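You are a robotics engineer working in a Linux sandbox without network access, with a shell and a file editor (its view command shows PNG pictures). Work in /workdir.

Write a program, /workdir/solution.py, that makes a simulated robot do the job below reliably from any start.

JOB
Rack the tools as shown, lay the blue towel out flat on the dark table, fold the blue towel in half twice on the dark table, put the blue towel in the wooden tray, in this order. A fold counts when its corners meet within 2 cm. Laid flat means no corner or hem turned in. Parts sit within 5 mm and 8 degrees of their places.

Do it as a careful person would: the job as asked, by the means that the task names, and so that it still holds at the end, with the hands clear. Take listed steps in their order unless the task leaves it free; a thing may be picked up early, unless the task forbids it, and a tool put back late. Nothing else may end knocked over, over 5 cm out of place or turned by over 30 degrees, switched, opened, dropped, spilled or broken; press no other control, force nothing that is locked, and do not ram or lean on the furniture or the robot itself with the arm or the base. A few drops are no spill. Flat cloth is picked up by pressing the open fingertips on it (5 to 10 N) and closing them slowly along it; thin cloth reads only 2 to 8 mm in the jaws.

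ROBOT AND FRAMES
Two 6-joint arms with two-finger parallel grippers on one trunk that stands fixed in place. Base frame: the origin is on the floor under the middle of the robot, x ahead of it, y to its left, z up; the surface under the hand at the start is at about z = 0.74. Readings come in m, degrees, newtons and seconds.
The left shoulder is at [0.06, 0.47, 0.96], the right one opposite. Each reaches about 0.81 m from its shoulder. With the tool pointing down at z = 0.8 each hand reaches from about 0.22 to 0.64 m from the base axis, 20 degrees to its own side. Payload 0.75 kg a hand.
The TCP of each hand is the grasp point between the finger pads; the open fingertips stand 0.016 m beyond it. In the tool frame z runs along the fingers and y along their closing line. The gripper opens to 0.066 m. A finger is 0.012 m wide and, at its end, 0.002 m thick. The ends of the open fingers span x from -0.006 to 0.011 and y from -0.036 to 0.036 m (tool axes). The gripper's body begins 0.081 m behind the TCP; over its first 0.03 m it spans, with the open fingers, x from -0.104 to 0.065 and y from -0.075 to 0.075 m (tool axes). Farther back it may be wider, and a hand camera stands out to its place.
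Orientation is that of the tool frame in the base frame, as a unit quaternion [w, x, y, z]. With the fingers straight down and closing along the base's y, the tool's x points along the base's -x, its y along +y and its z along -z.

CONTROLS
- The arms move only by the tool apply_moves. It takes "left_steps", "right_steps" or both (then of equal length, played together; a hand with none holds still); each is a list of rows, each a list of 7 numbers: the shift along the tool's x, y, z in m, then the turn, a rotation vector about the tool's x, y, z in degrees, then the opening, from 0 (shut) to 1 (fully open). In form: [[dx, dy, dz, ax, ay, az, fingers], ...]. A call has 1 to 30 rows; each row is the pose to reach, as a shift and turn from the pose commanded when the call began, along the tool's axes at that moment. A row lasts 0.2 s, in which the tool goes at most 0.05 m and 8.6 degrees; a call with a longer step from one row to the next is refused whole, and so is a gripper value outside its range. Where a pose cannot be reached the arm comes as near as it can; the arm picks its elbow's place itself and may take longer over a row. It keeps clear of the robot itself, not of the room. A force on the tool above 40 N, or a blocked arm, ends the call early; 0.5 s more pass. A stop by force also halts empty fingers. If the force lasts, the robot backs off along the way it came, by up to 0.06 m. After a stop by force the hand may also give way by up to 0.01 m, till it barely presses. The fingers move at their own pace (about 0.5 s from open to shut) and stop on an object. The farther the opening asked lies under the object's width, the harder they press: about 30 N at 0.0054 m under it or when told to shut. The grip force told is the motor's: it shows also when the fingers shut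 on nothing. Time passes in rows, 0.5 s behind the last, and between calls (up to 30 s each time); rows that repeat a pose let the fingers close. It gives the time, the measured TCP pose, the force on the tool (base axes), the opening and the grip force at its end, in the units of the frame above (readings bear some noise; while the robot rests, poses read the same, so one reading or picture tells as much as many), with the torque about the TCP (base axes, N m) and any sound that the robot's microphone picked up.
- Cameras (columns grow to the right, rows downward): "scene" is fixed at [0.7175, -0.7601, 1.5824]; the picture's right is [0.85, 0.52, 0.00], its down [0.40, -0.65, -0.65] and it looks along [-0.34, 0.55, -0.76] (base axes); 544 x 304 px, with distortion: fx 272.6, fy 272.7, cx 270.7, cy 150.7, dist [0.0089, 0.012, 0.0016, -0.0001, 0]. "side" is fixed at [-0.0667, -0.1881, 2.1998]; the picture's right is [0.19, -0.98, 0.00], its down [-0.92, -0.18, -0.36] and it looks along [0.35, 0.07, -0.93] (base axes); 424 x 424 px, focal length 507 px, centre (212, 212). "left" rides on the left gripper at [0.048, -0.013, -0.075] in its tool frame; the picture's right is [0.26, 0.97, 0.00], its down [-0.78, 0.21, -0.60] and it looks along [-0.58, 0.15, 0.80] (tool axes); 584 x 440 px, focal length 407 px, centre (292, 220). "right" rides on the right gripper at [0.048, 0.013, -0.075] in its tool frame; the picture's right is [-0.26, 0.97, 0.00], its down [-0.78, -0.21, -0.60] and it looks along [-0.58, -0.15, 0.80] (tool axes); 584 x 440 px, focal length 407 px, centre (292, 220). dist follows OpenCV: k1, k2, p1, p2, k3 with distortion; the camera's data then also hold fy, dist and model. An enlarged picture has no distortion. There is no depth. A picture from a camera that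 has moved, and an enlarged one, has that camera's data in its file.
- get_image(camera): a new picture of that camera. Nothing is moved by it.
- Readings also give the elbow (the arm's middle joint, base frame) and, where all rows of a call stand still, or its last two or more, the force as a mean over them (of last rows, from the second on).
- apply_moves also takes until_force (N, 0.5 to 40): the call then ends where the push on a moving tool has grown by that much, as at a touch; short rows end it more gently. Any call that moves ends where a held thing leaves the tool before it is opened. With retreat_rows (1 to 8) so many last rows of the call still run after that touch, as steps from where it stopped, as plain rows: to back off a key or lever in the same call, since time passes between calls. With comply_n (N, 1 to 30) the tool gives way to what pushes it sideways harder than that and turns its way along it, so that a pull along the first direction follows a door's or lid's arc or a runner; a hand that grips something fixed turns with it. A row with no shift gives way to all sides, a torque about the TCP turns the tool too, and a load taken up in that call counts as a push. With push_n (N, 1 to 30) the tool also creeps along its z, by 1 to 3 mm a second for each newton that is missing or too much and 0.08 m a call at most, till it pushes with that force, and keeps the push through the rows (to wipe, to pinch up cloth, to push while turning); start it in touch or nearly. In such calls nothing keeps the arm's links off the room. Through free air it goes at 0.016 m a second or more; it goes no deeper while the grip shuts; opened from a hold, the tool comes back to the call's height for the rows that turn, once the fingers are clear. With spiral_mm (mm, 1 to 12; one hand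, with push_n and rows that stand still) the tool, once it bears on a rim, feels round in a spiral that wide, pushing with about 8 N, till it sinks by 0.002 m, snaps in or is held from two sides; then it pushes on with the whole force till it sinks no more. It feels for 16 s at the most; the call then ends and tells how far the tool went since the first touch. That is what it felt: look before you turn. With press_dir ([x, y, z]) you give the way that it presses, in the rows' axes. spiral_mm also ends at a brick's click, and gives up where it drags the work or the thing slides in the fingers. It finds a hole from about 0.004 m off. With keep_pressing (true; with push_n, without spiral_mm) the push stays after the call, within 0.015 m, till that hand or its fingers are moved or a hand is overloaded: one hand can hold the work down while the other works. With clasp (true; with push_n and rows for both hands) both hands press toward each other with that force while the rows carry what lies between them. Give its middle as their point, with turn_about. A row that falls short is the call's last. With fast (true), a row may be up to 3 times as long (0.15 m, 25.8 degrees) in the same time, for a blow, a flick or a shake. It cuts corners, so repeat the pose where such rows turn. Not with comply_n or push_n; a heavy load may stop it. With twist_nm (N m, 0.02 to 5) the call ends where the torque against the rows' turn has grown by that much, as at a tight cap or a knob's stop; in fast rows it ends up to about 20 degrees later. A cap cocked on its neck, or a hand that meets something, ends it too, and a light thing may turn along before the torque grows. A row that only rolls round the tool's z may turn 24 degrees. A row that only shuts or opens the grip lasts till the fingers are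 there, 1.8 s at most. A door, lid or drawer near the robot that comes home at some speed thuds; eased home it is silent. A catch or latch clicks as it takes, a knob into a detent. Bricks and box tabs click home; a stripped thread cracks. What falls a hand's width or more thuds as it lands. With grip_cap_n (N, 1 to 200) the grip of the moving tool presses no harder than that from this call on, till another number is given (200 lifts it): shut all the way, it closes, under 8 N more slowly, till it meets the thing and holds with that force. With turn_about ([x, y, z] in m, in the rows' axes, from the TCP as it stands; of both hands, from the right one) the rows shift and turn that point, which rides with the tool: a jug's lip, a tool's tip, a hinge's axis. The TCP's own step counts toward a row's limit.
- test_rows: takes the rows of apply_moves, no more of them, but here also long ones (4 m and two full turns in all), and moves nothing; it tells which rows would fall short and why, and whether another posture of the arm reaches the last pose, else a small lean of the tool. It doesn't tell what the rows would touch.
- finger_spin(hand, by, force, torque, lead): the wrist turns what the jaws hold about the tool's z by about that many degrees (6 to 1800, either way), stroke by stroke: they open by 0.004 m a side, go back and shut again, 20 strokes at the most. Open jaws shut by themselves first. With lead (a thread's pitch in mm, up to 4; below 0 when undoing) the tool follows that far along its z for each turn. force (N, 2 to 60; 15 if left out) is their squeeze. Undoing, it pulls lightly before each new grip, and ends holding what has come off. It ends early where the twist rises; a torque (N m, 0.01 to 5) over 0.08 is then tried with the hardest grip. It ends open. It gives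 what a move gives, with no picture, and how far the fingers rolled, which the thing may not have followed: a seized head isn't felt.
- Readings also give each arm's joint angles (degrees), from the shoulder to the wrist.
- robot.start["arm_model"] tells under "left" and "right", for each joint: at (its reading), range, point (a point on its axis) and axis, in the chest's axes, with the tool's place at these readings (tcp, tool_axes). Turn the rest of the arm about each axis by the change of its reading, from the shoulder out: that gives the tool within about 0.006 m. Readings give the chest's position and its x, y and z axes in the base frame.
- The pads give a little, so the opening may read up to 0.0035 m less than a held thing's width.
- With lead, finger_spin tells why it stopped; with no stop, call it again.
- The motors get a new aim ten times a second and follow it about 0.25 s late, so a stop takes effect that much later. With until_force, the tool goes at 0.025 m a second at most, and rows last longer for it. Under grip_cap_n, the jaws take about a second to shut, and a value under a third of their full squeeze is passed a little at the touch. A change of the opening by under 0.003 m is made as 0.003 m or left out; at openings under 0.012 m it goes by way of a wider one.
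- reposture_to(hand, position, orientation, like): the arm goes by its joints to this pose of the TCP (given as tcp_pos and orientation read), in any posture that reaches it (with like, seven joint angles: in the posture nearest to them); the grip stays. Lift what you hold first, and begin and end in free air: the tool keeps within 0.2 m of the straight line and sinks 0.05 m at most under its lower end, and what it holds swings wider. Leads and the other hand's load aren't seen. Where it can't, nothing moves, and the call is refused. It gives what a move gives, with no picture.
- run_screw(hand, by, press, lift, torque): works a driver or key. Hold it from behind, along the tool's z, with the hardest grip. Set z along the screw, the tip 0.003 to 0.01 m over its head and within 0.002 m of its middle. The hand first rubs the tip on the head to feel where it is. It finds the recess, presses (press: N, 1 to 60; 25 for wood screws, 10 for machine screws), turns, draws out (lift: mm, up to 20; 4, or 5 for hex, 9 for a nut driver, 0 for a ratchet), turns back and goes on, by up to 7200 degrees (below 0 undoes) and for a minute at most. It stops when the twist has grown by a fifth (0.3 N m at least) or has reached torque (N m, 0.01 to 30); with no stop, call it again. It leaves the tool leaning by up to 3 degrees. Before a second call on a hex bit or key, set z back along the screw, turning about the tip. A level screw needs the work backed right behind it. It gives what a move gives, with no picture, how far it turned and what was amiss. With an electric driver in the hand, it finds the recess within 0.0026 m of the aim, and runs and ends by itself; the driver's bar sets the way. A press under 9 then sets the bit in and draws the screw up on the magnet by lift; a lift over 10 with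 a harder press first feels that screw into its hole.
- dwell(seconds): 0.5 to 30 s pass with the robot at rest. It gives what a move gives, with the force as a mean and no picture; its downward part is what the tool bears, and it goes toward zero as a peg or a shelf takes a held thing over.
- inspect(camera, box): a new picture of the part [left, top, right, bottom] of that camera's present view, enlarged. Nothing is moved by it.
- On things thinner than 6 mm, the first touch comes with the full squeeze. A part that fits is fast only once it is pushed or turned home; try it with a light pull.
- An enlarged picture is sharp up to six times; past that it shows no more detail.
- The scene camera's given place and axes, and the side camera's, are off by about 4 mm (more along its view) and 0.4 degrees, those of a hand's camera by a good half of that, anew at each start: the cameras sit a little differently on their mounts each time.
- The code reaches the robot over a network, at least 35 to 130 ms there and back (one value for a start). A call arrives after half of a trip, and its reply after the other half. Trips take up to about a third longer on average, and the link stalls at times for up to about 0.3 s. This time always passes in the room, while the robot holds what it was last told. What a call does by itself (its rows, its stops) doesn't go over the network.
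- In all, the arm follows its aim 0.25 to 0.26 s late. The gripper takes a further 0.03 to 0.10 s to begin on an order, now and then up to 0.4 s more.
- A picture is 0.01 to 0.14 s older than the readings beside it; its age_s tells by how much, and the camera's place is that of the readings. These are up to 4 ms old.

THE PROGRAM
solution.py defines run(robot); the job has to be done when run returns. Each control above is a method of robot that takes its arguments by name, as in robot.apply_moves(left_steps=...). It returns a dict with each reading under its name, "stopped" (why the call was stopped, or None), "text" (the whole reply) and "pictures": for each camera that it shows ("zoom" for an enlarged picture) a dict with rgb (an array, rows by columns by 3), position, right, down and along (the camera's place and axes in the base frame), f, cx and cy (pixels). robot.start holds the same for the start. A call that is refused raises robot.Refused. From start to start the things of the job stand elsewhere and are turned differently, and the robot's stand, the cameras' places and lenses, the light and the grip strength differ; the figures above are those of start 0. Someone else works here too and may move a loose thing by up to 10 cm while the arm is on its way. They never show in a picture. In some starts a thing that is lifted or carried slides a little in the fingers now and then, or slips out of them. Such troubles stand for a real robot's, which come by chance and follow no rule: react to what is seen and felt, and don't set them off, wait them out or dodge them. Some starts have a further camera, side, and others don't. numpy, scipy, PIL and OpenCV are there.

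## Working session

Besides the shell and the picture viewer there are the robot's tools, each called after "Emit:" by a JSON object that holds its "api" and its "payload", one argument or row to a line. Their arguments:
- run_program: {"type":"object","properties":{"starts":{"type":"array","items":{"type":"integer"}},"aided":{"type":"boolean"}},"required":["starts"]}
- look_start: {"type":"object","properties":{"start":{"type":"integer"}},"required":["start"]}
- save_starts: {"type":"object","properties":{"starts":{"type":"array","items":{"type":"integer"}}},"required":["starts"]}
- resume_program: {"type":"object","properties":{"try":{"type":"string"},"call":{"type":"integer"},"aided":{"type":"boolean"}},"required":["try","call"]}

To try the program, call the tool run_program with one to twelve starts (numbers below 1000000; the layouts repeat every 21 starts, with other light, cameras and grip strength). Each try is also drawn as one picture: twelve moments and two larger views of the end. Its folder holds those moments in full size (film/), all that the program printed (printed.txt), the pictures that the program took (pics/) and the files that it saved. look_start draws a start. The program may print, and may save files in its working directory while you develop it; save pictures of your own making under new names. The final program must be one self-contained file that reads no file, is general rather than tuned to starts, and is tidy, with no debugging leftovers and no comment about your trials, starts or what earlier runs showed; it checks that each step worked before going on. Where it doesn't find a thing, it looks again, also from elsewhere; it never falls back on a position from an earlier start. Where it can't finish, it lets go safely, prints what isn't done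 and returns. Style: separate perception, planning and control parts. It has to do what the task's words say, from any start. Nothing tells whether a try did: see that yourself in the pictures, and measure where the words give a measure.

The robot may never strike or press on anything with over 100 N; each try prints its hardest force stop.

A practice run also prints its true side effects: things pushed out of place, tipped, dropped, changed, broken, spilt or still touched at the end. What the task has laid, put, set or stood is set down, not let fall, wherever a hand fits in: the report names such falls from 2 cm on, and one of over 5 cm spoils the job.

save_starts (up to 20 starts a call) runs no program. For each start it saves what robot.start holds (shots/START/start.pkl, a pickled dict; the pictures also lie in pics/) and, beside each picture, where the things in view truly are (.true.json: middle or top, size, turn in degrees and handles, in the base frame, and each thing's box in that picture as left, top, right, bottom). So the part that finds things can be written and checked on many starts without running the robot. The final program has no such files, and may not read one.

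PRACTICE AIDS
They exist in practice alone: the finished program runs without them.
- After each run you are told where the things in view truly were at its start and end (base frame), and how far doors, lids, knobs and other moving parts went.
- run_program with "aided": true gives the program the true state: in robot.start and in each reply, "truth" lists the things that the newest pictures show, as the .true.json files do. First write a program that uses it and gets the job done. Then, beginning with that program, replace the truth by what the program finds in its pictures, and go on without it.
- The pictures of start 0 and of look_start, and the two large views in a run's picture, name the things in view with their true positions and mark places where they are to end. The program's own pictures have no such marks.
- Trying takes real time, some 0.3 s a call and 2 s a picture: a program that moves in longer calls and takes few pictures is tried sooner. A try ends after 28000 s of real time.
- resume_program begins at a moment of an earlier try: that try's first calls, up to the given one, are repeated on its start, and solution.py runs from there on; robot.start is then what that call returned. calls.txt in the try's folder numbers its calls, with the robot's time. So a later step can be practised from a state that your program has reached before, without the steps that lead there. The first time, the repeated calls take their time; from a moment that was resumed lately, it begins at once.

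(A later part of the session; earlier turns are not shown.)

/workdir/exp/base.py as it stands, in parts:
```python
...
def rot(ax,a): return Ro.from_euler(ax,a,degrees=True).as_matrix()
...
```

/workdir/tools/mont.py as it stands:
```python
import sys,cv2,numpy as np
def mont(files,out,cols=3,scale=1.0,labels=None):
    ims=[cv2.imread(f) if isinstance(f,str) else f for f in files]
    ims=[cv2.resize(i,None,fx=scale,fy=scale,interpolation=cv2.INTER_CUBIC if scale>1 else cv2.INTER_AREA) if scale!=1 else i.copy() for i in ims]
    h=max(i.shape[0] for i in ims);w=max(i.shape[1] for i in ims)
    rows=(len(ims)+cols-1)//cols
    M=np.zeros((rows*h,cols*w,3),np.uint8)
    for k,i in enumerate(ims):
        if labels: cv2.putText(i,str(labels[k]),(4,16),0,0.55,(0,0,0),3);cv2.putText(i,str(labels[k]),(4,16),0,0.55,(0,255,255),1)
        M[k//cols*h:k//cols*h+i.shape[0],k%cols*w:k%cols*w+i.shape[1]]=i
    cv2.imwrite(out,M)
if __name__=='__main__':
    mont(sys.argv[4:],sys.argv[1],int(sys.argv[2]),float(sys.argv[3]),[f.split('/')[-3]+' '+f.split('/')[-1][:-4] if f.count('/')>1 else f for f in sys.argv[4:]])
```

Emit:
{"api": "run_program", "payload": {
  "starts": [0,1,4,13],
  "aided": true
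}}

```text
start 0: the program ran to its end; ended at 72 s after 67 calls; force stops 0; side effects: none; picture: runs/004_start0/film.png
truly, at the start (base frame, m): tool stand middle [0.554, 0.269, 0.766], turned 87.0 degrees; small shaker middle [0.391, 0.386, 0.789], turned 84.0 degrees; copper jigger middle [0.427, 0.275, 0.776], turned -155.0 degrees; walnut muddler middle [0.436, 0.089, 0.816], turned 58.0 degrees; short bar spoon middle [0.296, 0.269, 0.757], turned -87.0 degrees; strainer top middle [0.337, 0.116, 0.764], turned -5.0 degrees; shaker cap middle [0.588, 0.047, 0.751], turned -72.0 degrees; blue towel middle [0.646, -0.452, 0.76], its own corners [[0.686, -0.499, 0.745], [0.738, -0.41, 0.745], [0.731, -0.408, 0.767], [0.584, -0.558, 0.741]], 22% lying open; dark table top [0.63, -0.1, 0.74], turned -90.0 degrees; wooden tray top [0.37, -0.467, 0.746], turned -88.0 degrees; spoon rest middle [0.296, 0.274, 0.748], turned -87.0 degrees; wooden tray middle [0.37, -0.467, 0.755], turned -88.0 degrees
truly, at the end (base frame, m): tool stand middle [0.554, 0.269, 0.766], turned 87.0 degrees; small shaker middle [0.391, 0.386, 0.789], turned 84.0 degrees; copper jigger middle [0.427, 0.275, 0.776], turned -155.0 degrees; walnut muddler middle [0.436, 0.089, 0.816], turned 58.0 degrees; short bar spoon middle [0.296, 0.269, 0.757], turned -87.0 degrees; strainer top middle [0.337, 0.116, 0.764], turned -5.0 degrees; shaker cap middle [0.588, 0.047, 0.751], turned -72.0 degrees; blue towel middle [0.646, -0.452, 0.76], its own corners [[0.686, -0.499, 0.745], [0.738, -0.41, 0.745], [0.731, -0.408, 0.767], [0.584, -0.558, 0.741]], 22% lying open; dark table top [0.63, -0.1, 0.74], turned -90.0 degrees; wooden tray top [0.37, -0.467, 0.746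], turned -88.0 degrees; spoon rest middle [0.296, 0.274, 0.748], turned -87.0 degrees; wooden tray middle [0.37, -0.467, 0.755], turned -88.0 degrees; leaflet middle [0.742, 0.242, 0.873], turned -87.0 degrees
8, -3.1, 0.4]
right_mean force: [-3.87, -3.15, 0.47]
right_wrist_torque: [-0.03, 0.09, 0.02]
right_gripper_width: 0.066
right_finger_force: 0.1
right_joint angles: [39.1, 27.8, 0.0, 89.1, 0.3, 52.1, 0.2]
right_elbow: [0.2099, -0.3491, 1.1981]
left joints allow a turn about the tool's z of: [170.0, -170.0]
right joints allow a turn about the tool's z of: [170.0, -170.0]
chest position: [0.0, 0.0001, 0.96]
chest axes: [[1.0, 0.0, 0.0], [0.0, 1.0, 0.0], [0.0, 0.0, 1.0]]
[{'name': 'tool stand', 'centre': [0.554, 0.269, 0.766], 'size': [0.2, 0.096, 0.053], 'yaw': 87.0, 'tilt': 0, 'foot_top_z': [0.74, 0.793]}, {'name': 'small shaker', 'centre': [0.391, 0.386, 0.789], 'size': [0.06, 0.06, 0.098], 'yaw': 84.0, 'tilt': 0, 'foot_top_z': [0.74, 0.838]}, {'name': 'copper jigger', 'centre': [0.427, 0.275, 0.776], 'size': [0.044, 0.044, 0.073], 'yaw': -155.0, 'tilt': 0, 'foot_top_z': [0.74, 0.813]}, {'name': 'walnut muddler', 'centre': [0.436, 0.089, 0.816], 'size': [0.03, 0.03, 0.152], 'yaw': 58.0, 'tilt': 0, 'foot_top_z': [0.74, 0.892]}, {'name': 'short bar spoon', 'centre': [0.296, 0.269, 0.757], 'size': [0.187, 0.023, 0.011], 'yaw': -87.0, 'tilt': 0, 'foot_top_z': [0.751, 0.762]}, {'name': 'strainer top', 'centre': [0.337, 0.116, 0.764], 'size': [0.065, 0.065, 0.048], 'yaw': -5.0, 'tilt': 0, 'foot_top_z': [0.74, 0.788]}, {'name': 'shaker cap', 'centre': [0.588, 0.047, 0.751], 'size': [0.036, 0.036, 0.023], 'yaw': -72.0, 'tilt': 0, 'foot_top_z': [0.74, 0.763]}, {'name': 'blue towel', 'centre': [0.646, -0.452, 0.76], 'corners': [[0.538, -0.458, 0.744], [0.584, -0.558, 0.741],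 [0.74, -0.441, 0.753], [0.738, -0.41, 0.745]], 'top_z': 0.797, 'own_corners': [[0.686, -0.499, 0.745], [0.738, -0.41, 0.745], [0.731, -0.408, 0.767], [0.584, -0.558, 0.741]], 'lies_open': 0.22}, {'name': 'dark table', 'top': [0.63, -0.1, 0.74], 'size': [1.48, 0.74], 'yaw': -90.0}, {'name': 'wooden tray', 'top': [0.37, -0.467, 0.746], 'size': [0.238, 0.188], 'yaw': -88.0}, {'name': 'spoon rest', 'centre': [0.296, 0.274, 0.748], 'size': [0.09, 0.028, 0.016], 'yaw': -87.0, 'tilt': 0, 'foot_top_z': [0.74, 0.756]}, {'name': 'wooden tray', 'centre': [0.37, -0.467, 0.755], 'size': [0.25, 0.2, 0.03], 'yaw': -88.0, 'tilt': 0, 'foot_top_z': [0.74, 0.77]}, {'name': 'leaflet', 'centre': [0.742, 0.242, 0.873], 'size': [0.42, 0.193, 0.265], 'yaw': -87.0, 'tilt': 0, 'foot_top_z': [0.74, 1.005]}]
dict_keys(['stopped', 'text', 'taken', 'truth', 'pictures'])
wall 112.25643157958984 sim 71.7 now 1798296072.5119643

start 1: the program ran to its end; ended at 83 s after 67 calls; force stops 0; side effects: none; picture: runs/004_start1/film.png
truly, at the start (base frame, m): tool stand middle [0.597, 0.238, 0.766], turned -95.0 degrees; small shaker middle [0.542, 0.439, 0.789], turned 4.0 degrees; copper jigger middle [0.417, 0.097, 0.776], turned 162.0 degrees; walnut muddler middle [0.329, 0.444, 0.816], turned 22.0 degrees; short bar spoon middle [0.408, 0.368, 0.757], turned -69.0 degrees; strainer top middle [0.471, 0.565, 0.764], turned 148.0 degrees; shaker cap middle [0.344, 0.166, 0.751], turned -66.0 degrees; blue towel middle [0.663, -0.336, 0.762], its own corners [[0.661, -0.399, 0.741], [0.769, -0.374, 0.741], [0.738, -0.318, 0.799], [0.545, -0.372, 0.741]], 21% lying open; dark table top [0.63, 0.0, 0.74], turned -90.0 degrees; wooden tray top [0.383, -0.363, 0.746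], turned -92.0 degrees; wooden tray middle [0.383, -0.363, 0.755], turned -92.0 degrees; spoon rest middle [0.406, 0.372, 0.748], turned -69.0 degrees
truly, at the end (base frame, m): tool stand middle [0.597, 0.238, 0.766], turned -95.0 degrees; small shaker middle [0.542, 0.439, 0.789], turned 4.0 degrees; copper jigger middle [0.417, 0.097, 0.776], turned 162.0 degrees; walnut muddler middle [0.329, 0.444, 0.816], turned 22.0 degrees; short bar spoon middle [0.408, 0.368, 0.757], turned -69.0 degrees; strainer top middle [0.471, 0.565, 0.764], turned 148.0 degrees; shaker cap middle [0.344, 0.166, 0.751], turned -66.0 degrees; blue towel middle [0.663, -0.336, 0.762], its own corners [[0.661, -0.399, 0.741], [0.769, -0.374, 0.741], [0.738, -0.318, 0.799], [0.545, -0.372, 0.741]], 21% lying open; dark table top [0.63, 0.0, 0.74], turned -90.0 degrees; wooden tray top [0.383, -0.363, 0.746], turned -92.0 degrees; wooden tray middle [0.383, -0.363, 0.755], turned -92.0 degrees; spoon rest middle [0.406, 0.372, 0.748], turned -69.0 degrees; leaflet middle [0.824, 0.369, 0.873], turned -101.0 degrees
5, 0.4]
right_mean force: [4.81, 2.92, 0.42]
right_wrist_torque: [-0.07, 0.16, -0.02]
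right_gripper_width: 0.066
right_finger_force: 0.0
right_joint angles: [32.0, 4.0, 0.0, 102.1, -0.3, 75.0, -47.2]
right_elbow: [0.1279, -0.4271, 1.255]
left joints allow a turn about the tool's z of: [120.0, -220.0]
right joints allow a turn about the tool's z of: [220.0, -120.0]
chest position: [-0.0, 0.0, 0.9599]
chest axes: [[1.0, 0.0, 0.0], [0.0, 1.0, 0.0], [0.0, 0.0, 1.0]]
[{'name': 'tool stand', 'centre': [0.597, 0.238, 0.766], 'size': [0.2, 0.096, 0.053], 'yaw': -95.0, 'tilt': 0, 'foot_top_z': [0.74, 0.793]}, {'name': 'small shaker', 'centre': [0.542, 0.439, 0.789], 'size': [0.06, 0.06, 0.098], 'yaw': 4.0, 'tilt': 0, 'foot_top_z': [0.74, 0.838]}, {'name': 'copper jigger', 'centre': [0.417, 0.097, 0.776], 'size': [0.044, 0.044, 0.073], 'yaw': 162.0, 'tilt': 0, 'foot_top_z': [0.74, 0.813]}, {'name': 'walnut muddler', 'centre': [0.329, 0.444, 0.816], 'size': [0.03, 0.03, 0.152], 'yaw': 22.0, 'tilt': 0, 'foot_top_z': [0.74, 0.892]}, {'name': 'short bar spoon', 'centre': [0.408, 0.368, 0.757], 'size': [0.187, 0.023, 0.011], 'yaw': -69.0, 'tilt': 0, 'foot_top_z': [0.751, 0.762]}, {'name': 'strainer top', 'centre': [0.471, 0.565, 0.764], 'size': [0.065, 0.065, 0.048], 'yaw': 148.0, 'tilt': 0, 'foot_top_z': [0.74, 0.788]}, {'name': 'shaker cap', 'centre': [0.344, 0.166, 0.751], 'size': [0.036, 0.036, 0.023], 'yaw': -66.0, 'tilt': 0, 'foot_top_z': [0.74, 0.763]}, {'name': 'blue towel', 'centre': [0.663, -0.336, 0.762], 'corners': [[0.545, -0.372, 0.741], [0.747, -0.391, 0.755], [0.738, -0.318, 0.799], [0.567, -0.287, 0.742]], 'top_z': 0.811, 'own_corners': [[0.661, -0.399, 0.741], [0.769, -0.374, 0.741], [0.738, -0.318, 0.799], [0.545, -0.372, 0.741]], 'lies_open': 0.21}, {'name': 'dark table', 'top': [0.63, 0.0, 0.74], 'size': [1.48, 0.74], 'yaw': -90.0}, {'name': 'wooden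 tray', 'top': [0.383, -0.363, 0.746], 'size': [0.238, 0.188], 'yaw': -92.0}, {'name': 'wooden tray', 'centre': [0.383, -0.363, 0.755], 'size': [0.25, 0.2, 0.03], 'yaw': -92.0, 'tilt': 0, 'foot_top_z': [0.74, 0.77]}, {'name': 'spoon rest', 'centre': [0.406, 0.372, 0.748], 'size': [0.09, 0.028, 0.016], 'yaw': -69.0, 'tilt': 0, 'foot_top_z': [0.74, 0.756]}, {'name': 'leaflet', 'centre': [0.824, 0.369, 0.873], 'size': [0.42, 0.193, 0.265], 'yaw': -101.0, 'tilt': 0, 'foot_top_z': [0.74, 1.005]}]
dict_keys(['stopped', 'text', 'taken', 'truth', 'pictures'])
wall 124.0634925365448 sim 82.5 now 1798296083.2313433

start 4: the program ran to its end; ended at 74 s after 67 calls; force stops 0; side effects: none; picture: runs/004_start4/film.png
truly, at the start (base frame, m): tool stand middle [0.583, 0.441, 0.766], turned 70.0 degrees; small shaker middle [0.453, 0.499, 0.789], turned -90.0 degrees; copper jigger middle [0.37, 0.49, 0.776], turned -103.0 degrees; walnut muddler middle [0.312, 0.558, 0.816], turned -27.0 degrees; short bar spoon middle [0.292, 0.31, 0.757], turned -90.0 degrees; strainer top middle [0.447, 0.381, 0.764], turned 92.0 degrees; shaker cap middle [0.551, 0.163, 0.751], turned 43.0 degrees; blue towel middle [0.629, -0.228, 0.762], its own corners [[0.642, -0.298, 0.748], [0.732, -0.254, 0.741], [0.711, -0.175, 0.741], [0.541, -0.28, 0.741]], 20% lying open; dark table top [0.63, 0.05, 0.74], turned -90.0 degrees; wooden tray top [0.367, -0.27, 0.746], turned -90.0 degrees; spoon rest middle [0.292, 0.315, 0.748], turned -90.0 degrees; wooden tray middle [0.367, -0.27, 0.755], turned -90.0 degrees
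truly, at the end (base frame, m): tool stand middle [0.583, 0.441, 0.766], turned 70.0 degrees; small shaker middle [0.453, 0.499, 0.789], turned -90.0 degrees; copper jigger middle [0.37, 0.49, 0.776], turned -103.0 degrees; walnut muddler middle [0.312, 0.558, 0.816], turned -27.0 degrees; short bar spoon middle [0.292, 0.31, 0.757], turned -90.0 degrees; strainer top middle [0.447, 0.381, 0.764], turned 92.0 degrees; shaker cap middle [0.551, 0.163, 0.751], turned 43.0 degrees; blue towel middle [0.629, -0.228, 0.762], its own corners [[0.642, -0.298, 0.748], [0.732, -0.254, 0.741], [0.711, -0.175, 0.741], [0.541, -0.28, 0.741]], 20% lying open; dark table top [0.63, 0.05, 0.74], turned -90.0 degrees; wooden tray top [0.367, -0.27, 0.746], turned -90.0 degrees; wooden tray middle [0.367, -0.27, 0.755], turned -90.0 degrees; spoon rest middle [0.292, 0.315, 0.748], turned -90.0 degrees
left_elbow: [0.1249, 0.473, 1.259]
right_tcp_pos: [0.3313, -0.3381, 0.918]
right_orientation: [-0.206, -0.035, 0.978, -0.002]
right_force: [1.0, -0.6, 1.5]
right_mean force: [0.74, 0.35, 1.76]
right_wrist_torque: [0.01, 0.1, -0.03]
right_gripper_width: 0.0659
right_finger_force: 0.0
right_joint angles: [21.0, 10.5, 0.0, 108.0, 7.5, 84.2, 14.7]
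right_elbow: [0.166, -0.429, 1.244]
left joints allow a turn about the tool's z of: [140.0, -200.0]
right joints allow a turn about the tool's z of: [160.0, -190.0]
chest position: [-0.0001, 0.0, 0.96]
chest axes: [[1.0, 0.0, 0.0], [0.0, 1.0, 0.0], [0.0, 0.0, 1.0]]
[{'name': 'tool stand', 'centre': [0.583, 0.441, 0.766], 'size': [0.2, 0.096, 0.053], 'yaw': 70.0, 'tilt': 0, 'foot_top_z': [0.74, 0.793]}, {'name': 'small shaker', 'centre': [0.453, 0.499, 0.789], 'size': [0.06, 0.06, 0.098], 'yaw': -90.0, 'tilt': 0, 'foot_top_z': [0.74, 0.838]}, {'name': 'copper jigger', 'centre': [0.37, 0.49, 0.776], 'size': [0.044, 0.044, 0.073], 'yaw': -103.0, 'tilt': 0, 'foot_top_z': [0.74, 0.813]}, {'name': 'walnut muddler', 'centre': [0.312, 0.558, 0.816], 'size': [0.03, 0.03, 0.152], 'yaw': -27.0, 'tilt': 0, 'foot_top_z': [0.74, 0.892]}, {'name': 'short bar spoon', 'centre': [0.292, 0.31, 0.757], 'size': [0.187, 0.023, 0.011], 'yaw': -90.0, 'tilt': 0, 'foot_top_z': [0.751, 0.762]}, {'name': 'strainer top', 'centre': [0.447, 0.381, 0.764], 'size': [0.065, 0.065, 0.048], 'yaw': 92.0, 'tilt': 0, 'foot_top_z': [0.74, 0.788]}, {'name': 'shaker cap', 'centre': [0.551, 0.163, 0.751], 'size': [0.036, 0.036, 0.023], 'yaw': 43.0, 'tilt': 0, 'foot_top_z': [0.74, 0.763]}, {'name': 'blue towel', 'centre': [0.629, -0.228, 0.762], 'corners': [[0.546, -0.287, 0.747], [0.717, -0.278, 0.757], [0.711, -0.175, 0.741], [0.534, -0.18, 0.743]], 'top_z': 0.808, 'own_corners': [[0.642, -0.298, 0.748], [0.732, -0.254, 0.741], [0.711, -0.175, 0.741], [0.541, -0.28, 0.741]], 'lies_open': 0.2}, {'name': 'dark table', 'top': [0.63, 0.05, 0.74], 'size': [1.48, 0.74], 'yaw': -90.0}, {'name': 'wooden tray', 'top': [0.367, -0.27, 0.746], 'size': [0.238, 0.188], 'yaw': -90.0}, {'name': 'wooden tray', 'centre': [0.367,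 -0.27, 0.755], 'size': [0.25, 0.2, 0.03], 'yaw': -90.0, 'tilt': 0, 'foot_top_z': [0.74, 0.77]}, {'name': 'spoon rest', 'centre': [0.292, 0.315, 0.748], 'size': [0.09, 0.028, 0.016], 'yaw': -90.0, 'tilt': 0, 'foot_top_z': [0.74, 0.756]}]
dict_keys(['stopped', 'text', 'taken', 'truth', 'pictures'])
wall 114.5023124217987 sim 73.9 now 1798296072.8566191

start 13: the program ran to its end; ended at 54 s after 67 calls; force stops 0; side effects: none; picture: runs/004_start13/film.png
truly, at the start (base frame, m): tool stand middle [0.585, 0.113, 0.766], turned -58.0 degrees; small shaker middle [0.444, 0.364, 0.789], turned -38.0 degrees; copper jigger middle [0.41, 0.472, 0.776], turned 153.0 degrees; walnut muddler middle [0.423, 0.222, 0.816], turned 30.0 degrees; short bar spoon middle [0.327, 0.176, 0.757], turned -97.0 degrees; strainer top middle [0.427, 0.067, 0.764], turned 21.0 degrees; shaker cap middle [0.57, 0.382, 0.751], turned 55.0 degrees; blue towel middle [0.619, -0.484, 0.762], its own corners [[0.64, -0.542, 0.743], [0.71, -0.46, 0.758], [0.7, -0.489, 0.769], [0.534, -0.547, 0.741]], 18% lying open; dark table top [0.63, -0.1, 0.74], turned -90.0 degrees; wooden tray top [0.385, -0.442, 0.746], turned -93.0 degrees; spoon rest middle [0.328, 0.181, 0.748], turned -97.0 degrees; wooden tray middle [0.385, -0.442, 0.755], turned -93.0 degrees
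truly, at the end (base frame, m): tool stand middle [0.585, 0.113, 0.766], turned -58.0 degrees; small shaker middle [0.444, 0.364, 0.789], turned -38.0 degrees; copper jigger middle [0.41, 0.472, 0.776], turned 153.0 degrees; walnut muddler middle [0.423, 0.222, 0.816], turned 30.0 degrees; short bar spoon middle [0.327, 0.176, 0.757], turned -97.0 degrees; strainer top middle [0.427, 0.067, 0.764], turned 21.0 degrees; shaker cap middle [0.57, 0.382, 0.751], turned 55.0 degrees; blue towel middle [0.619, -0.484, 0.762], its own corners [[0.64, -0.542, 0.743], [0.71, -0.46, 0.758], [0.7, -0.489, 0.769], [0.534, -0.547, 0.741]], 18% lying open; dark table top [0.63, -0.1, 0.74], turned -90.0 degrees; wooden tray top [0.385, -0.442, 0.746], turned -93.0 degrees; leaflet middle [0.798, 0.151, 0.873], turned -88.0 degrees; spoon rest middle [0.328, 0.181, 0.748], turned -97.0 degrees; wooden tray middle [0.385, -0.442, 0.755], turned -93.0 degrees
: [0.06, 0.69, 0.7, 0.175]
right_force: [6.1, 2.1, 1.5]
right_wrist_torque: [0.04, 0.1, 0.02]
right_gripper_width: 0.066
right_finger_force: 0.0
right_joint angles: [20.9, 32.8, 0.0, 57.0, 2.2, 69.0, 109.6]
right_elbow: [0.2591, -0.3939, 1.1801]
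left joints allow a turn about the tool's z of: [120.0, -220.0]
right joints allow a turn about the tool's z of: [60.0, -280.0]
chest position: [-0.0, -0.0001, 0.9601]
chest axes: [[1.0, 0.0, 0.0], [0.0, 1.0, 0.0], [0.0, 0.0, 1.0]]
[{'name': 'tool stand', 'centre': [0.585, 0.113, 0.766], 'size': [0.2, 0.096, 0.053], 'yaw': -58.0, 'tilt': 0, 'foot_top_z': [0.74, 0.793]}, {'name': 'small shaker', 'centre': [0.444, 0.364, 0.789], 'size': [0.06, 0.06, 0.098], 'yaw': -38.0, 'tilt': 0, 'foot_top_z': [0.74, 0.838]}, {'name': 'copper jigger', 'centre': [0.41, 0.472, 0.776], 'size': [0.044, 0.044, 0.073], 'yaw': 153.0, 'tilt': 0, 'foot_top_z': [0.74, 0.813]}, {'name': 'walnut muddler', 'centre': [0.423, 0.222, 0.816], 'size': [0.03, 0.03, 0.152], 'yaw': 30.0, 'tilt': 0, 'foot_top_z': [0.74, 0.892]}, {'name': 'short bar spoon', 'centre': [0.327, 0.176, 0.757], 'size': [0.187, 0.023, 0.011], 'yaw': -97.0, 'tilt': 0, 'foot_top_z': [0.751, 0.762]}, {'name': 'strainer top', 'centre': [0.427, 0.067, 0.764], 'size': [0.065, 0.065, 0.048], 'yaw': 21.0, 'tilt': 0, 'foot_top_z': [0.74, 0.788]}, {'name': 'shaker cap', 'centre': [0.57, 0.382, 0.751], 'size': [0.036, 0.036, 0.023], 'yaw': 55.0, 'tilt': 0, 'foot_top_z': [0.74, 0.763]}, {'name': 'blue towel', 'centre': [0.619, -0.484, 0.762], 'corners': [[0.534, -0.547, 0.741], [0.684, -0.518, 0.771], [0.71, -0.46, 0.758], [0.57, -0.421, 0.753]], 'top_z': 0.806, 'own_corners': [[0.64, -0.542, 0.743], [0.71, -0.46, 0.758], [0.7, -0.489, 0.769], [0.534, -0.547, 0.741]], 'lies_open': 0.18}, {'name': 'dark table', 'top': [0.63, -0.1, 0.74], 'size': [1.48, 0.74], 'yaw': -90.0}, {'name': 'wooden tray', 'top': [0.385, -0.442, 0.746], 'size': [0.238, 0.188], 'yaw': -93.0}, {'name': 'leaflet', 'centre': [0.798, 0.151, 0.873], 'size': [0.42, 0.193, 0.265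], 'yaw': -88.0, 'tilt': 0, 'foot_top_z': [0.74, 1.005]}, {'name': 'spoon rest', 'centre': [0.328, 0.181, 0.748], 'size': [0.09, 0.028, 0.016], 'yaw': -97.0, 'tilt': 0, 'foot_top_z': [0.74, 0.756]}, {'name': 'wooden tray', 'centre': [0.385, -0.442, 0.755], 'size': [0.25, 0.2, 0.03], 'yaw': -93.0, 'tilt': 0, 'foot_top_z': [0.74, 0.77]}]
dict_keys(['stopped', 'text', 'taken', 'truth', 'pictures'])
wall 97.17136359214783 sim 54.1 now 1798296054.990765
```

```bash
cd /workdir; ls runs runs/*13; head -3 runs/*13/printed.txt; tail -qn1 runs/*/printed.txt
```

```text
runs:
003_start0
004_start0
004_start1
004_start13
004_start4

runs/004_start13:
calls.txt
film
film.png
log.pkl
pics
printed.txt
solution.py
/workdir/runs/004_start13 ['.link', 'solution.py', 'printed.txt', 'pics'] 2
t: 54.1
left_tcp_pos: [0.5558, 0.2991, 0.9441]
chest axes: [[1.0, 0.0, 0.0], [0.0, 1.0, 0.0], [0.0, 0.0, 1.0]]
wall 112.25643157958984 sim 71.7 now 1798296072.5119643
wall 124.0634925365448 sim 82.5 now 1798296083.2313433
wall 97.17136359214783 sim 54.1 now 1798296054.990765
wall 114.5023124217987 sim 73.9 now 1798296072.8566191
```

```bash
cd /workdir; cat > tools/dl.py <<'E'
import pickle,cv2,numpy as np,sys,glob
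from scipy.spatial.transform import Rotation as Ro
sys.path.insert(0,'/workdir/tools')
from mont import mont
np.set_printoptions(precision=4,suppress=True,linewidth=170)
def q2R(q): return Ro.from_quat([q[1],q[2],q[3],q[0]]).as_matrix()
def load(run):
    L=pickle.load(open(f'/workdir/runs/{run}/log.pkl','rb'))
    views=[];last=None
    for i,(n,k,r) in enumerate(L):
        if 'left_tcp_pos' in r: last=r
        for c,p in r['pictures'].items():
            v=dict(p);v['rgb']=cv2.imdecode(p['rgb'],1);v['cam']=k.get('camera',c);v['zoom']=c=='zoom';v['call']=i;v['read']=last;v['truth']=r.get('truth')
            v['R']=np.array([p['right'],p['down'],p['along']]).T
            u,_,w=np.linalg.svd(v['R']);v['R']=u@w
            views.append(v)
    return L,views
def bgr(v): return v['rgb'][:,:,::-1].copy()
E
python3 - <<'E'
import sys;sys.path.insert(0,'tools')
from dl import *
L,V=load('004_start0')
print(L[2][2]['taken'],L[2][2]['text'])
for v in V[4:14]:
    h=v['cam'];r=v['read'];R=q2R(r[h+'_orientation']);p=np.array(r[h+'_tcp_pos'])
    print(h,R.T@(v['position']-p),(R.T@v['R']).T.ravel())
def rect(v,res=.001):
    K=np.array([[v['f'],0,v['cx']],[0,v['f'],v['cy']],[0,0,1]])
    A=np.array([[0,-res,1.0],[-res,0,0.7],[0,0,.74]])-np.outer(v['position'],[0,0,1])
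    H=K@v['R'].T@A
    g=cv2.cvtColor(v['rgb'],cv2.COLOR_RGB2GRAY).astype(np.float32)
    g=np.log(g+10);g=cv2.GaussianBlur(g,(0,0),1)-cv2.GaussianBlur(g,(0,0),6)
    return np.clip(128+g*1500,0,255).astype(np.uint8)
mont([bgr(v) for v in V[4:10]]+[cv2.cvtColor(rect(v),cv2.COLOR_GRAY2BGR) for v in V[4:10]],'view/a.png',6,0.55)
E
```

```text
 taken
left [ 0.0462 -0.013  -0.075 ] [ 0.2572  0.9664  0.0014 -0.7757  0.2073 -0.5961 -0.5763  0.1523  0.8029]
right [ 0.0491  0.0134 -0.075 ] [-0.255   0.9669  0.0022 -0.7755 -0.2032 -0.5978 -0.5776 -0.1541  0.8016]
left [ 0.0469 -0.0132 -0.0749] [ 0.2552  0.9669  0.0009 -0.7768  0.2056 -0.5952 -0.5757  0.1512  0.8036]
right [ 0.0473  0.014  -0.0757] [-0.2556  0.9668  0.0003 -0.7777 -0.2054 -0.5942 -0.5744 -0.1521  0.8043]
left [ 0.0474 -0.0134 -0.0746] [ 0.2564  0.9666  0.0022 -0.7772  0.2076 -0.594  -0.5746  0.1506  0.8044]
right [ 0.0491  0.0129 -0.0755] [-0.2554  0.9668  0.0013 -0.7755 -0.2041 -0.5974 -0.5774 -0.1536  0.8019]
left [ 0.0476 -0.0135 -0.0744] [ 0.2571  0.9664  0.0004 -0.7752  0.2065 -0.597  -0.5771  0.1531  0.8022]
right [ 0.0466  0.0135 -0.0759] [-0.2549  0.967   0.0011 -0.7776 -0.2043 -0.5946 -0.5748 -0.1524  0.804 ]
left [ 0.0468 -0.0121 -0.0748] [ 0.2562  0.9666  0.     -0.7739  0.2051 -0.5992 -0.5792  0.1535  0.8006]
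right [ 0.0486  0.0133 -0.0755] [-0.2559  0.9667  0.0034 -0.7751 -0.2031 -0.5983 -0.5777 -0.1558  0.8013]
```

View /workdir/view/a.png

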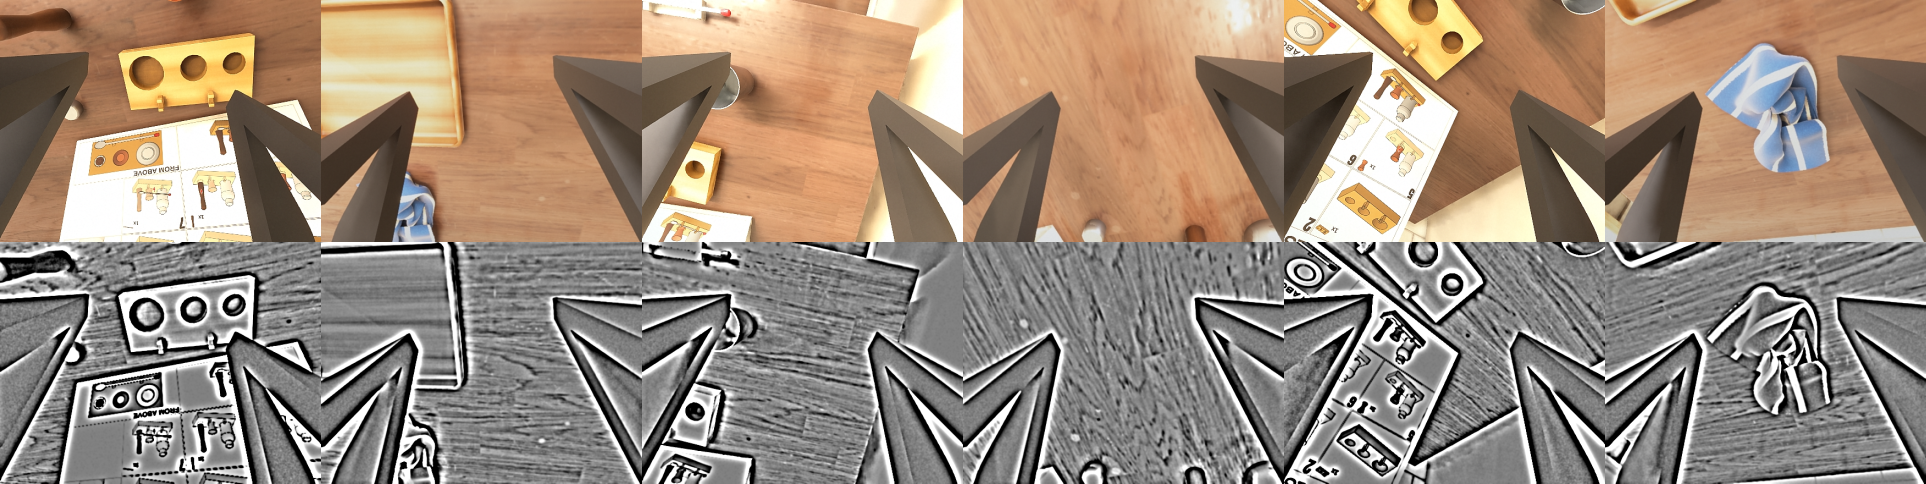

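```bash
cd /workdir; cat > tools/ba0.py <<'E'
import sys;sys.path.insert(0,'/workdir/tools')
from dl import *
from scipy.optimize import least_squares
from scipy.sparse import lil_matrix
ZT=.74;RES=.001;X0,Y0=0.2,-0.95;W,Hh=1800,850   # cols = y, rows = x
def fingers(h):
    m=np.zeros((440,584),np.uint8)
    for P in ([(0,95),(168,86),(168,140),(0,430)],[(404,180),(426,156),(584,275),(584,440),(435,440)]):
        P=np.array(P)
        if h=='right': P[:,0]=584-P[:,0]
        cv2.fillPoly(m,[P.astype(np.int32)],1)
    return cv2.dilate(m,np.ones((21,21),np.uint8))
def Kof(v): return np.array([[v['f'],0,v['cx']-.5],[0,v['f'],v['cy']-.5],[0,0,1]])
def Hof(v,p,R):
    A=np.array([[0,RES,X0],[RES,0,Y0],[0,0,ZT]])-np.outer(p,[0,0,1])
    return Kof(v)@R.T@A
def rect(v,p,R):
    H=Hof(v,p,R)
    g=np.log(v['rgb'][:,:,1:].astype(np.float32).mean(2)+10)
    m=1-fingers(v['cam'])
    c=v['rgb'].astype(np.float32)+1
    m&=((c[...,0]>c[...,2]*1.15)&(c[...,1]<250)).astype(np.uint8)
    uu,vv=np.meshgrid(np.arange(584),np.arange(440));d=np.stack([uu,vv,np.ones_like(uu)],-1)@np.linalg.inv(Kof(v)).T@R.T
    m&=(d[...,2]/np.linalg.norm(d,axis=2)<-.45).astype(np.uint8)
    G=cv2.warpPerspective(cv2.GaussianBlur(g,(0,0),.6),H,(W,Hh),flags=cv2.INTER_LINEAR|cv2.WARP_INVERSE_MAP)
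    M=cv2.warpPerspective(m,H,(W,Hh),flags=cv2.INTER_NEAREST|cv2.WARP_INVERSE_MAP)
    yy,xx=np.mgrid[:Hh,:W];M[(H[2,0]*xx+H[2,1]*yy+H[2,2])<=0]=0
    M=cv2.erode(M,np.ones((5,5),np.uint8));M[:70]=0
    Mf=M.astype(np.float32)
    bl=lambda a,s:cv2.GaussianBlur(a*Mf,(0,0),s)/(cv2.GaussianBlur(Mf,(0,0),s)+1e-4)
    D=bl(G,.9)-bl(G,5);D=np.clip(D,-.08,.08);D=D/np.sqrt(bl(D*D,10)+1e-5)*Mf
    return D.astype(np.float32),M,H
def px(H,q):
    a=np.c_[q,np.ones(len(q))]@H.T;return a[:,:2]/a[:,2:]
def match(A,B,S,P=16):
    (Da,Ma,Ha),(Db,Mb,Hb)=A,B
    k=np.ones((2*P+1,)*2,np.uint8)
    ok=(cv2.erode(Ma,k)&cv2.erode(Mb,k))[::20,::20]
    pa=[];pb=[]
    I=np.argwhere(ok)*20
    if len(I)<15: return None
    if len(I)>90: I=I[np.random.default_rng(0).permutation(len(I))[:90]]
    for r,c in I:
        if r-P-S<0 or c-P-S<0 or r+P+S>=Hh or c+P+S>=W: continue
        s=cv2.matchTemplate(Db[r-P-S:r+P+S+1,c-P-S:c+P+S+1],Da[r-P:r+P+1,c-P:c+P+1],cv2.TM_CCORR)/(2*P+1)**2
        _,mx,_,(x,y)=cv2.minMaxLoc(s)
        if mx<.3 or not(0<x<2*S and 0<y<2*S): continue
        s=cv2.matchTemplate(Db[r-P-S+y-1:r+P-S+y+2,c-P-S+x-1:c+P-S+x+2],Da[r-P:r+P+1,c-P:c+P+1],cv2.TM_CCOEFF_NORMED)
        Hs=np.array([[s[1,2]-2*s[1,1]+s[1,0],(s[2,2]+s[0,0]-s[0,2]-s[2,0])/4],[0,s[2,1]-2*s[1,1]+s[0,1]]]);Hs[1,0]=Hs[0,1]
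        if s[1,1]<.55 or np.linalg.eigvalsh(Hs).max()>-.01: continue
        d=-np.linalg.solve(Hs,[(s[1,2]-s[1,0])/2,(s[2,1]-s[0,1])/2])
        if abs(d).max()>1: continue
        pa.append((c,r));pb.append((c+x-S+d[0],r+y-S+d[1]))
    if len(pa)<10: return None
    pa=np.array(pa,float);pb=np.array(pb)
    Hm,inl=cv2.findHomography(pa,pb,cv2.RANSAC,1.5 if S>10 else 1.0)
    if Hm is None or inl.sum()<10: return None
    inl=inl[:,0]>0
    return px(Ha,pa[inl]),px(Hb,pb[inl])
def ground(v,p,R,uv,z=ZT):
    d=np.c_[uv,np.ones(len(uv))]@np.linalg.inv(Kof(v)).T@R.T
    return p+d*((z-p[2])/d[:,2])[:,None]
def solve(V,M,x0):
    n=len(V)
    ia=np.concatenate([[i]*len(a) for i,j,a,b in M]);ib=np.concatenate([[j]*len(a) for i,j,a,b in M])
    Ki=np.linalg.inv(Kof(V[0]));ra=np.concatenate([np.c_[a,np.ones(len(a))]@Ki.T for i,j,a,b in M]);rb=np.concatenate([np.c_[b,np.ones(len(a))]@Ki.T for i,j,a,b in M])
    P0=np.array([v['position'] for v in V]);R0=np.array([v['R'] for v in V])
    def poses(x):
        x=x.reshape(n,6);return P0+x[:,:3],Ro.from_rotvec(x[:,3:]).as_matrix()@R0
    def f(x):
        P,R=poses(x)
        def g(i,r):
            d=np.einsum('nij,nj->ni',R[i],r);t=(ZT-P[i,2])/d[:,2];return P[i,:2]+d[:,:2]*t[:,None],t
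        a,ta=g(ia,ra);b,tb=g(ib,rb)
        return np.r_[((a-b)*(407/((ta+tb)/2))[:,None]).ravel(),(x.reshape(n,6)/[.01,.01,.01,.1,.1,.1]).ravel()*.3]
    x=x0.copy();m=len(ia)
    from scipy.sparse import csr_matrix
    for it in range(12):
        r=f(x);e=np.hypot(r[0:2*m:2],r[1:2*m:2]);w=np.r_[np.repeat(1/np.sqrt(1+(e/(8 if it<4 else .7))**2),2),np.ones(6*n)]
        rows=[];cols=[];vals=[]
        J=np.zeros((len(r),6*n),np.float32)
        for k in range(6*n):
            y=x.copy();y[k]+=1e-6;J[:,k]=(f(y)-r)/1e-6*w
        J=csr_matrix(J).astype(float)
        x-=np.linalg.solve((J.T@J).toarray(),J.T@(r*w))
    print('res',np.percentile(e,[50,90]),m)
    return x,poses(x),np.bincount(np.r_[ia,ib],minlength=n)
if __name__=='__main__':
    run=sys.argv[1];L,V=load(run);V=[v for v in V[4:-1] if v['cam'] in('left','right')]
    P=np.array([v['position'] for v in V]);R=np.array([v['R'] for v in V]);x=np.zeros(6*len(V))
    for S in (50,20,5):
        Q=[rect(v,p,r) for v,p,r in zip(V,P,R)];M=[]
        for i in range(len(V)):
            for j in range(i):
                if (Q[i][1][::10,::10]&Q[j][1][::10,::10]).sum()<120: continue
                m=match(Q[i],Q[j],S)
                if m: 
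                    s=max(1,len(m[0])//25);M.append((i,j,m[0][::s],m[1][::s]))
        x,(P,R),cnt=solve(V,M,x);print(len(M),cnt)
    pickle.dump((P,R,cnt,M),open(f'runs/{run}/ba.pkl','wb'))
E
export OMP_NUM_THREADS=1 OPENBLAS_NUM_THREADS=1; (time python3 tools/ba0.py 004_start0) > /tmp/a.txt 2>&1 & (time python3 tools/ba0.py 004_start1) > /tmp/b.txt 2>&1; wait; cat /tmp/a.txt /tmp/b.txt
```

```text
res [0.3242 0.8659] 6266
247 [197 456 333 277 299 113 143   0 549 508 297 454  47 192 421 278 499 299 343 189 191 329 157 102 176 127 145 447 284 351 161 395 183 402 320 137 438 445 421  14 282 489
 443 199]
res [0.1647 0.4721] 7938
300 [300 641 367 437 282 162 297   0 710 608 524 607  43 233 456 385 588 473 417 272 483 469 161 119 179 159 151 578 243 375 221 404 177 498 296 164 625 520 412  33 326 527
 591 363]
res [0.1642 0.4526] 7868
299 [296 593 366 423 269 169 284   0 730 614 506 572  43 230 443 362 569 456 422 275 490 469 176 122 181 160 154 547 242 379 219 406 174 477 299 177 647 521 415  33 322 556
 587 361]

real	0m50.897s
user	0m49.249s
sys	0m1.019s
res [0.2471 0.7174] 5832
227 [415  11 328 236 510 127 388  82 564   0 334 159 215 338 298 188 439 296 240 365 183 123 410 223 372 410 335 207 211 332 392 101 245 326 258  71 279 167 255  47 336 180
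 285 383]
res [0.2046 0.6369] 6177
231 [448  14 380 269 590 143 422  63 616   0 344 189 237 352 297 212 446 316 244 353 204 117 442 213 467 427 348 204 198 342 391 109 270 321 306  67 286 160 245  46 320 161
 313 462]
res [0.199  0.5624] 6099
230 [407  14 364 269 589 134 412  64 614   0 332 190 225 349 284 214 442 313 250 353 195 125 423 212 472 423 345 224 209 341 384 108 258 342 289  65 275 157 246  44 314 162
 313 453]

real	0m44.263s
user	0m42.535s
sys	0m1.011s
```

```bash
cd /workdir; export OMP_NUM_THREADS=1 OPENBLAS_NUM_THREADS=1; python3 tools/ba0.py 004_start4 |tail -3 & python3 tools/ba0.py 004_start13 | tail -3; wait
cat > tools/kin0.py <<'E'
import sys;sys.path.insert(0,'/workdir/tools')
from dl import *
J=[0,1,3,4,5,6]
def fk(am,q):
    R=np.eye(3);t=np.zeros(3);ax=[];pt=[]
    for k,j in enumerate(J):
        a=np.array(am['axis'][j]);a=a/np.linalg.norm(a);p=np.array(am['point'][j])+[0,0,.96]
        ax.append(R@a);pt.append(R@p+t)
        Rj=Ro.from_rotvec(a*np.radians(q[k]-am['at'][j])).as_matrix()
        t=R@(p-Rj@p)+t;R=R@Rj
    T=np.array(am['tool_axes']).T;u,_,w=np.linalg.svd(T)
    return R@(np.array(am['tcp'])+[0,0,.96])+t,R@u@w,np.array(ax),np.array(pt)
def jac(am,q):
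    p,R,ax,pt=fk(am,q);return p,R,np.r_[np.cross(ax,p-pt).T,ax.T]
def ik(am,p,R,q):
    q=np.array(q,float)
    for i in range(6):
        p1,R1,Jc=jac(am,q);q+=np.degrees(np.linalg.solve(Jc,np.r_[p-p1,Ro.from_matrix(R@R1.T).as_rotvec()]))
    return q
def mount(h):
    s=1 if h=='left' else -1
    R=np.array([[s*.2562,.9666,0],[-.7765,s*.2058,-.5956],[-.5757,s*.1526,.8033]]).T
    u,_,w=np.linalg.svd(R);return np.array([.048,-s*.013,-.075]),u@w
E
python3 - <<'E'
import sys;sys.path.insert(0,'tools')
from kin0 import *
for run in ['004_start0']:
    L,V=load(run);V=[v for v in V[4:-1] if v['cam'] in('left','right')]
    P,R,cnt,M=pickle.load(open(f'runs/{run}/ba.pkl','rb'))
    for h in('left','right'):
        am=L[0][2]['arm_model'][h];mp,mR=mount(h)
        for v,p,r,c in zip(V,P,R,cnt):
            if v['cam']!=h or c<100: continue
            q=np.array(v['read'][h+'_joint angles'])[J]
            p1,R1,_,_=fk(am,q)
            Rr=v['R']@mR.T;pr=v['position']-Rr@mp
            Rt=r@mR.T;pt=p-Rt@mp
            qr=ik(am,pr,Rr,q);qt=ik(am,pt,Rt,q)
            print(h[0],q.round(0),'dp',((pt-pr)*1e3).round(1),'rot(tool)',Ro.from_matrix(Rr.T@Rt).as_rotvec(degrees=True).round(1),'dq',(qt-qr).round(1),round(np.linalg.norm(p1-v['read'][h+'_tcp_pos'])*1e3,1))
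E
```

```text
res [0.2744 0.7327] 4635
176 [  0 252 115 306 251 496   0 351 109 181   0 363   0 476   0  14   0 281 141 476   0 378   0 510  80 408   0 439 113 420  89 298   0 367 260 371   0 471   0 578   0 288
 127 261]
res [0.2258 0.6642] 8011
280 [428 279 533 386 374 395  37 365 521 124 642 147 577 170 141   0 178  28 166  28 357   0 617 399 542 436 528 462 571 363 564 371 545 449 442 224 502 289 553 376 558 398
 544 413]
l [ 26.  29.  54.   0. 103.  -2.] dp [-3.3 -4.   1.1] rot(tool) [ 6.8  0.6 -0.5] dq [-2.1  0.4 -0.6  6.7  1.1 -0.1] 0.4
l [ -4.   5.  93.  -3. 104. -10.] dp [  1.6 -12.4  -1.3] rot(tool) [ 7.4 -0.1 -0. ] dq [-1.9  0.8 -0.5  6.7  0.8 -0.1] 0.3
l [21. 22. 66. -4. 89. 48.] dp [-2.8 -4.9 -1. ] rot(tool) [ 3.8  5.7 -2.1] dq [-2.2  0.5 -0.7  6.9  1.1 -0.2] 0.1
l [48.  9. 97.  3. 75. 80.] dp [-3.6 -4.6  3.8] rot(tool) [ 0.7  6.7 -3.5] dq [-2.5  0.2 -0.6  6.8  1.1 -0.7] 0.6
l [ 34.  18.  68.  -4. 100. -33.] dp [-4.3 -4.4 -0.2] rot(tool) [ 6.3 -3.  -0.8] dq [-2.3  0.4 -0.5  6.8  1.  -0.2] 0.7
l [ 24.  29.  57.  -9. 106. -38.] dp [-3.7 -4.7 -1.9] rot(tool) [ 6.2 -3.3 -0.1] dq [-2.1  0.6 -0.9  6.7  1.3 -0. ] 0.1
l [ 24.  34.  56.   6.  90. 100.] dp [-2.4 -3.2  3.2] rot(tool) [-1.7  6.6 -1.9] dq [-2.2  0.3 -0.4  6.8  1.  -0.2] 0.7
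l [33. 11. 79.  0. 91. -3.] dp [-3.6 -5.4  1.2] rot(tool) [ 6.9  0.3 -1.8] dq [-2.4  0.5 -0.6  6.9  1.  -0.4] 0.7
l [ 20.  -6. 110.  -5.  89. -26.] dp [ -3.9 -12.2  -1.3] rot(tool) [ 6.9 -2.3 -1.9] dq [-2.2  0.8 -0.6  6.7  0.7 -0.3] 0.4
l [ 24.  22.  68.  -0.  92. -33.] dp [-3.1 -5.3  0.5] rot(tool) [ 6.3 -3.  -1.7] dq [-2.2  0.5 -0.7  6.8  1.2 -0.2] 0.2
l [ 44.   4.  98. -14.  76. -93.] dp [-7.3 -3.3 -3.7] rot(tool) [ 0.6 -6.4 -3.5] dq [-2.2  0.2 -0.3  6.5  0.7 -0.1] 0.3
l [31. 24. 74.  1. 85. 23.] dp [-3.3 -5.   2.4] rot(tool) [ 6.   3.3 -2.4] dq [-2.2  0.4 -0.7  6.8  1.2 -0.2] 0.3
l [23. 21. 82. -0. 94. -4.] dp [-2.7 -8.2  1.9] rot(tool) [ 7.4  0.4 -1.2] dq [-2.1  0.7 -1.   6.8  1.4 -0.3] 0.6
l [ 10.   4. 109.  -7.  62.  49.] dp [-1.8 -8.  -2.6] rot(tool) [ 3.2  5.2 -4.9] dq [-2.   0.7 -0.7  7.   0.9 -0.4] 0.6
l [-10.  16.  87.  16.  77.  89.] dp [ 3.5 -7.5  4.6] rot(tool) [-0.5  6.7 -3.1] dq [-1.9  0.6 -0.3  6.9  1.  -0.2] 0.4
l [-1. 18. 87. -1. 69. 16.] dp [-0.4 -7.3 -2. ] rot(tool) [ 5.8  2.7 -4.2] dq [-1.9  0.6 -0.5  7.   0.9 -0.2] 0.6
l [ 19.  -0. 102.  -1.  90.  -7.] dp [ -2.9 -10.9   0.3] rot(tool) [ 7.2 -0.1 -1.8] dq [-2.2  0.7 -0.5  6.7  0.8 -0.4] 0.3
l [ 16.  -8. 104.  -2.  88. -27.] dp [ -2.1 -11.7  -0.4] rot(tool) [ 6.7 -2.3 -2.1] dq [-2.3  0.8 -0.6  6.8  0.8 -0.4] 0.2
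l [24.  4. 88. 11. 88. 89.] dp [-1.8 -6.7  5. ] rot(tool) [-0.3  6.9 -1.9] dq [-2.5  0.4 -0.3  6.9  0.9 -0.7] 0.6
l [13. 11. 80.  1. 88. -7.] dp [-1.4 -8.5  0.3] rot(tool) [ 6.9  0.2 -2.1] dq [-2.1  0.8 -0.8  6.8  1.2 -0.1] 0.5
l [42.  8. 89.  0. 77. -0.] dp [-3.5 -3.9  1.9] rot(tool) [ 6.5  0.6 -3.4] dq [-2.5  0.4 -0.7  6.9  1.1 -0.6] 0.3
r [ 32.   2. 107.   5.  83.  20.] dp [ 3.2 -4.3 -3.3] rot(tool) [ 3.9 -2.4 -1.5] dq [ 1.7 -0.3  0.8 -4.2 -1.5  0.7] 0.3
r [ 41.  32.  71.  -9.  88. -40.] dp [ 3.2 -1.7 -0.4] rot(tool) [ 4.2  2.  -1.1] dq [ 1.4 -0.6  1.6 -4.3 -1.8  0.6] 0.6
r [ 5. 22. 82.  1. 78.  9.] dp [-0.6 -3.1 -1.1] rot(tool) [ 3.9 -1.8 -2. ] dq [ 1.4 -0.9  1.7 -4.2 -1.9  0.4] 0.8
r [33.  8. 92.  1. 81. 36.] dp [ 1.8 -2.4 -2.3] rot(tool) [ 2.8 -3.3 -1.7] dq [ 1.7 -0.5  1.2 -4.3 -1.7  0.7] 0.3
r [ 10. -10. 122.  -1.  73. -17.] dp [ 2.3 -6.3 -0.6] rot(tool) [ 4.3  0.  -2.2] dq [ 1.6 -0.5  0.8 -4.2 -1.3  0.6] 0.2
r [ 10.  45.  54. -16. 102. -39.] dp [ 1.6 -3.4  2.8] rot(tool) [ 4.3  1.6 -0.3] dq [ 1.2 -1.2  2.2 -4.  -2.1  0.3] 0.3
r [ 38.  34.  74.   4.  71. 117.] dp [ 0.8 -0.1 -3.2] rot(tool) [-2.7 -3.2 -2.4] dq [ 1.6 -0.3  1.1 -4.3 -1.7  0.6] 0.7
r [ -4. -15. 131.   1.  63. -19.] dp [ 0.3 -6.8  0. ] rot(tool) [ 3.8  0.1 -2.9] dq [ 1.4 -0.6  0.6 -4.2 -1.1  0.4] 0.4
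r [ 18.  -0. 121.   4.  63.  38.] dp [ 2.  -4.2 -1.7] rot(tool) [ 2.4 -3.2 -2.9] dq [ 1.6 -0.4  0.7 -4.3 -1.4  0.7] 0.4
r [  9.  10.  98.  -3.  90. -11.] dp [ 2.  -5.5 -1.1] rot(tool) [ 4.7 -0.3 -1. ] dq [ 1.5 -0.5  1.  -4.1 -1.5  0.5] 0.5
r [ 0. 21. 97. 17. 64. 79.] dp [-2.1 -2.1 -3.4] rot(tool) [-0.2 -3.8 -2.9] dq [ 1.5 -0.6  1.  -4.  -1.6  0.3] 0.5
r [  2.   3. 105.  12.  89.  33.] dp [-0.7 -5.6 -4.4] rot(tool) [ 3.3 -3.3 -1.1] dq [ 1.6 -0.5  0.9 -4.1 -1.5  0.5] 0.2
r [14. 10. 90.  1. 83.  9.] dp [ 0.6 -3.5 -1.6] rot(tool) [ 4.  -1.7 -1.6] dq [ 1.6 -0.7  1.3 -4.3 -1.7  0.6] 0.2
r [ 19.   7. 115.  -4.  68. -25.] dp [ 3.3 -4.7 -0.1] rot(tool) [ 4.2  0.6 -2.6] dq [ 1.4 -0.5  0.8 -4.2 -1.4  0.5] 0.5
r [  3.  22.  94.  -4.  65. -78.] dp [ 1.6 -3.8  0.6] rot(tool) [ 2.   3.4 -2.8] dq [ 1.2 -0.6  1.1 -4.2 -1.6  0.2] 0.1
r [26. 28. 74. -2. 69. 18.] dp [-0.7 -0.7 -0.7] rot(tool) [ 3.3 -2.2 -2.5] dq [ 1.5 -0.9  1.9 -4.4 -2.   0.7] 0.6
r [ 12. -14. 132.   1.  62.  26.] dp [ 1.9 -5.3 -0.1] rot(tool) [ 2.8 -2.7 -3. ] dq [ 1.7 -0.6  0.7 -4.2 -1.1  0.7] 0.1
r [33. 23. 82.  5. 93. 16.] dp [ 1.9 -3.5 -3.9] rot(tool) [ 4.2 -2.1 -0.8] dq [ 1.5 -0.5  1.2 -4.2 -1.7  0.5] 0.3
r [ 17.   2. 114.  -1.  66. -35.] dp [ 2.3 -5.  -0.3] rot(tool) [ 3.8  1.3 -2.7] dq [ 1.3 -0.6  0.9 -4.2 -1.4  0.4] 0.3
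r [39. 28. 89.  0. 52.  0.] dp [-0.9 -0.5 -1.7] rot(tool) [ 3.2 -1.  -3.6] dq [ 1.4 -0.5  1.5 -4.5 -1.9  0.7] 0.2
```

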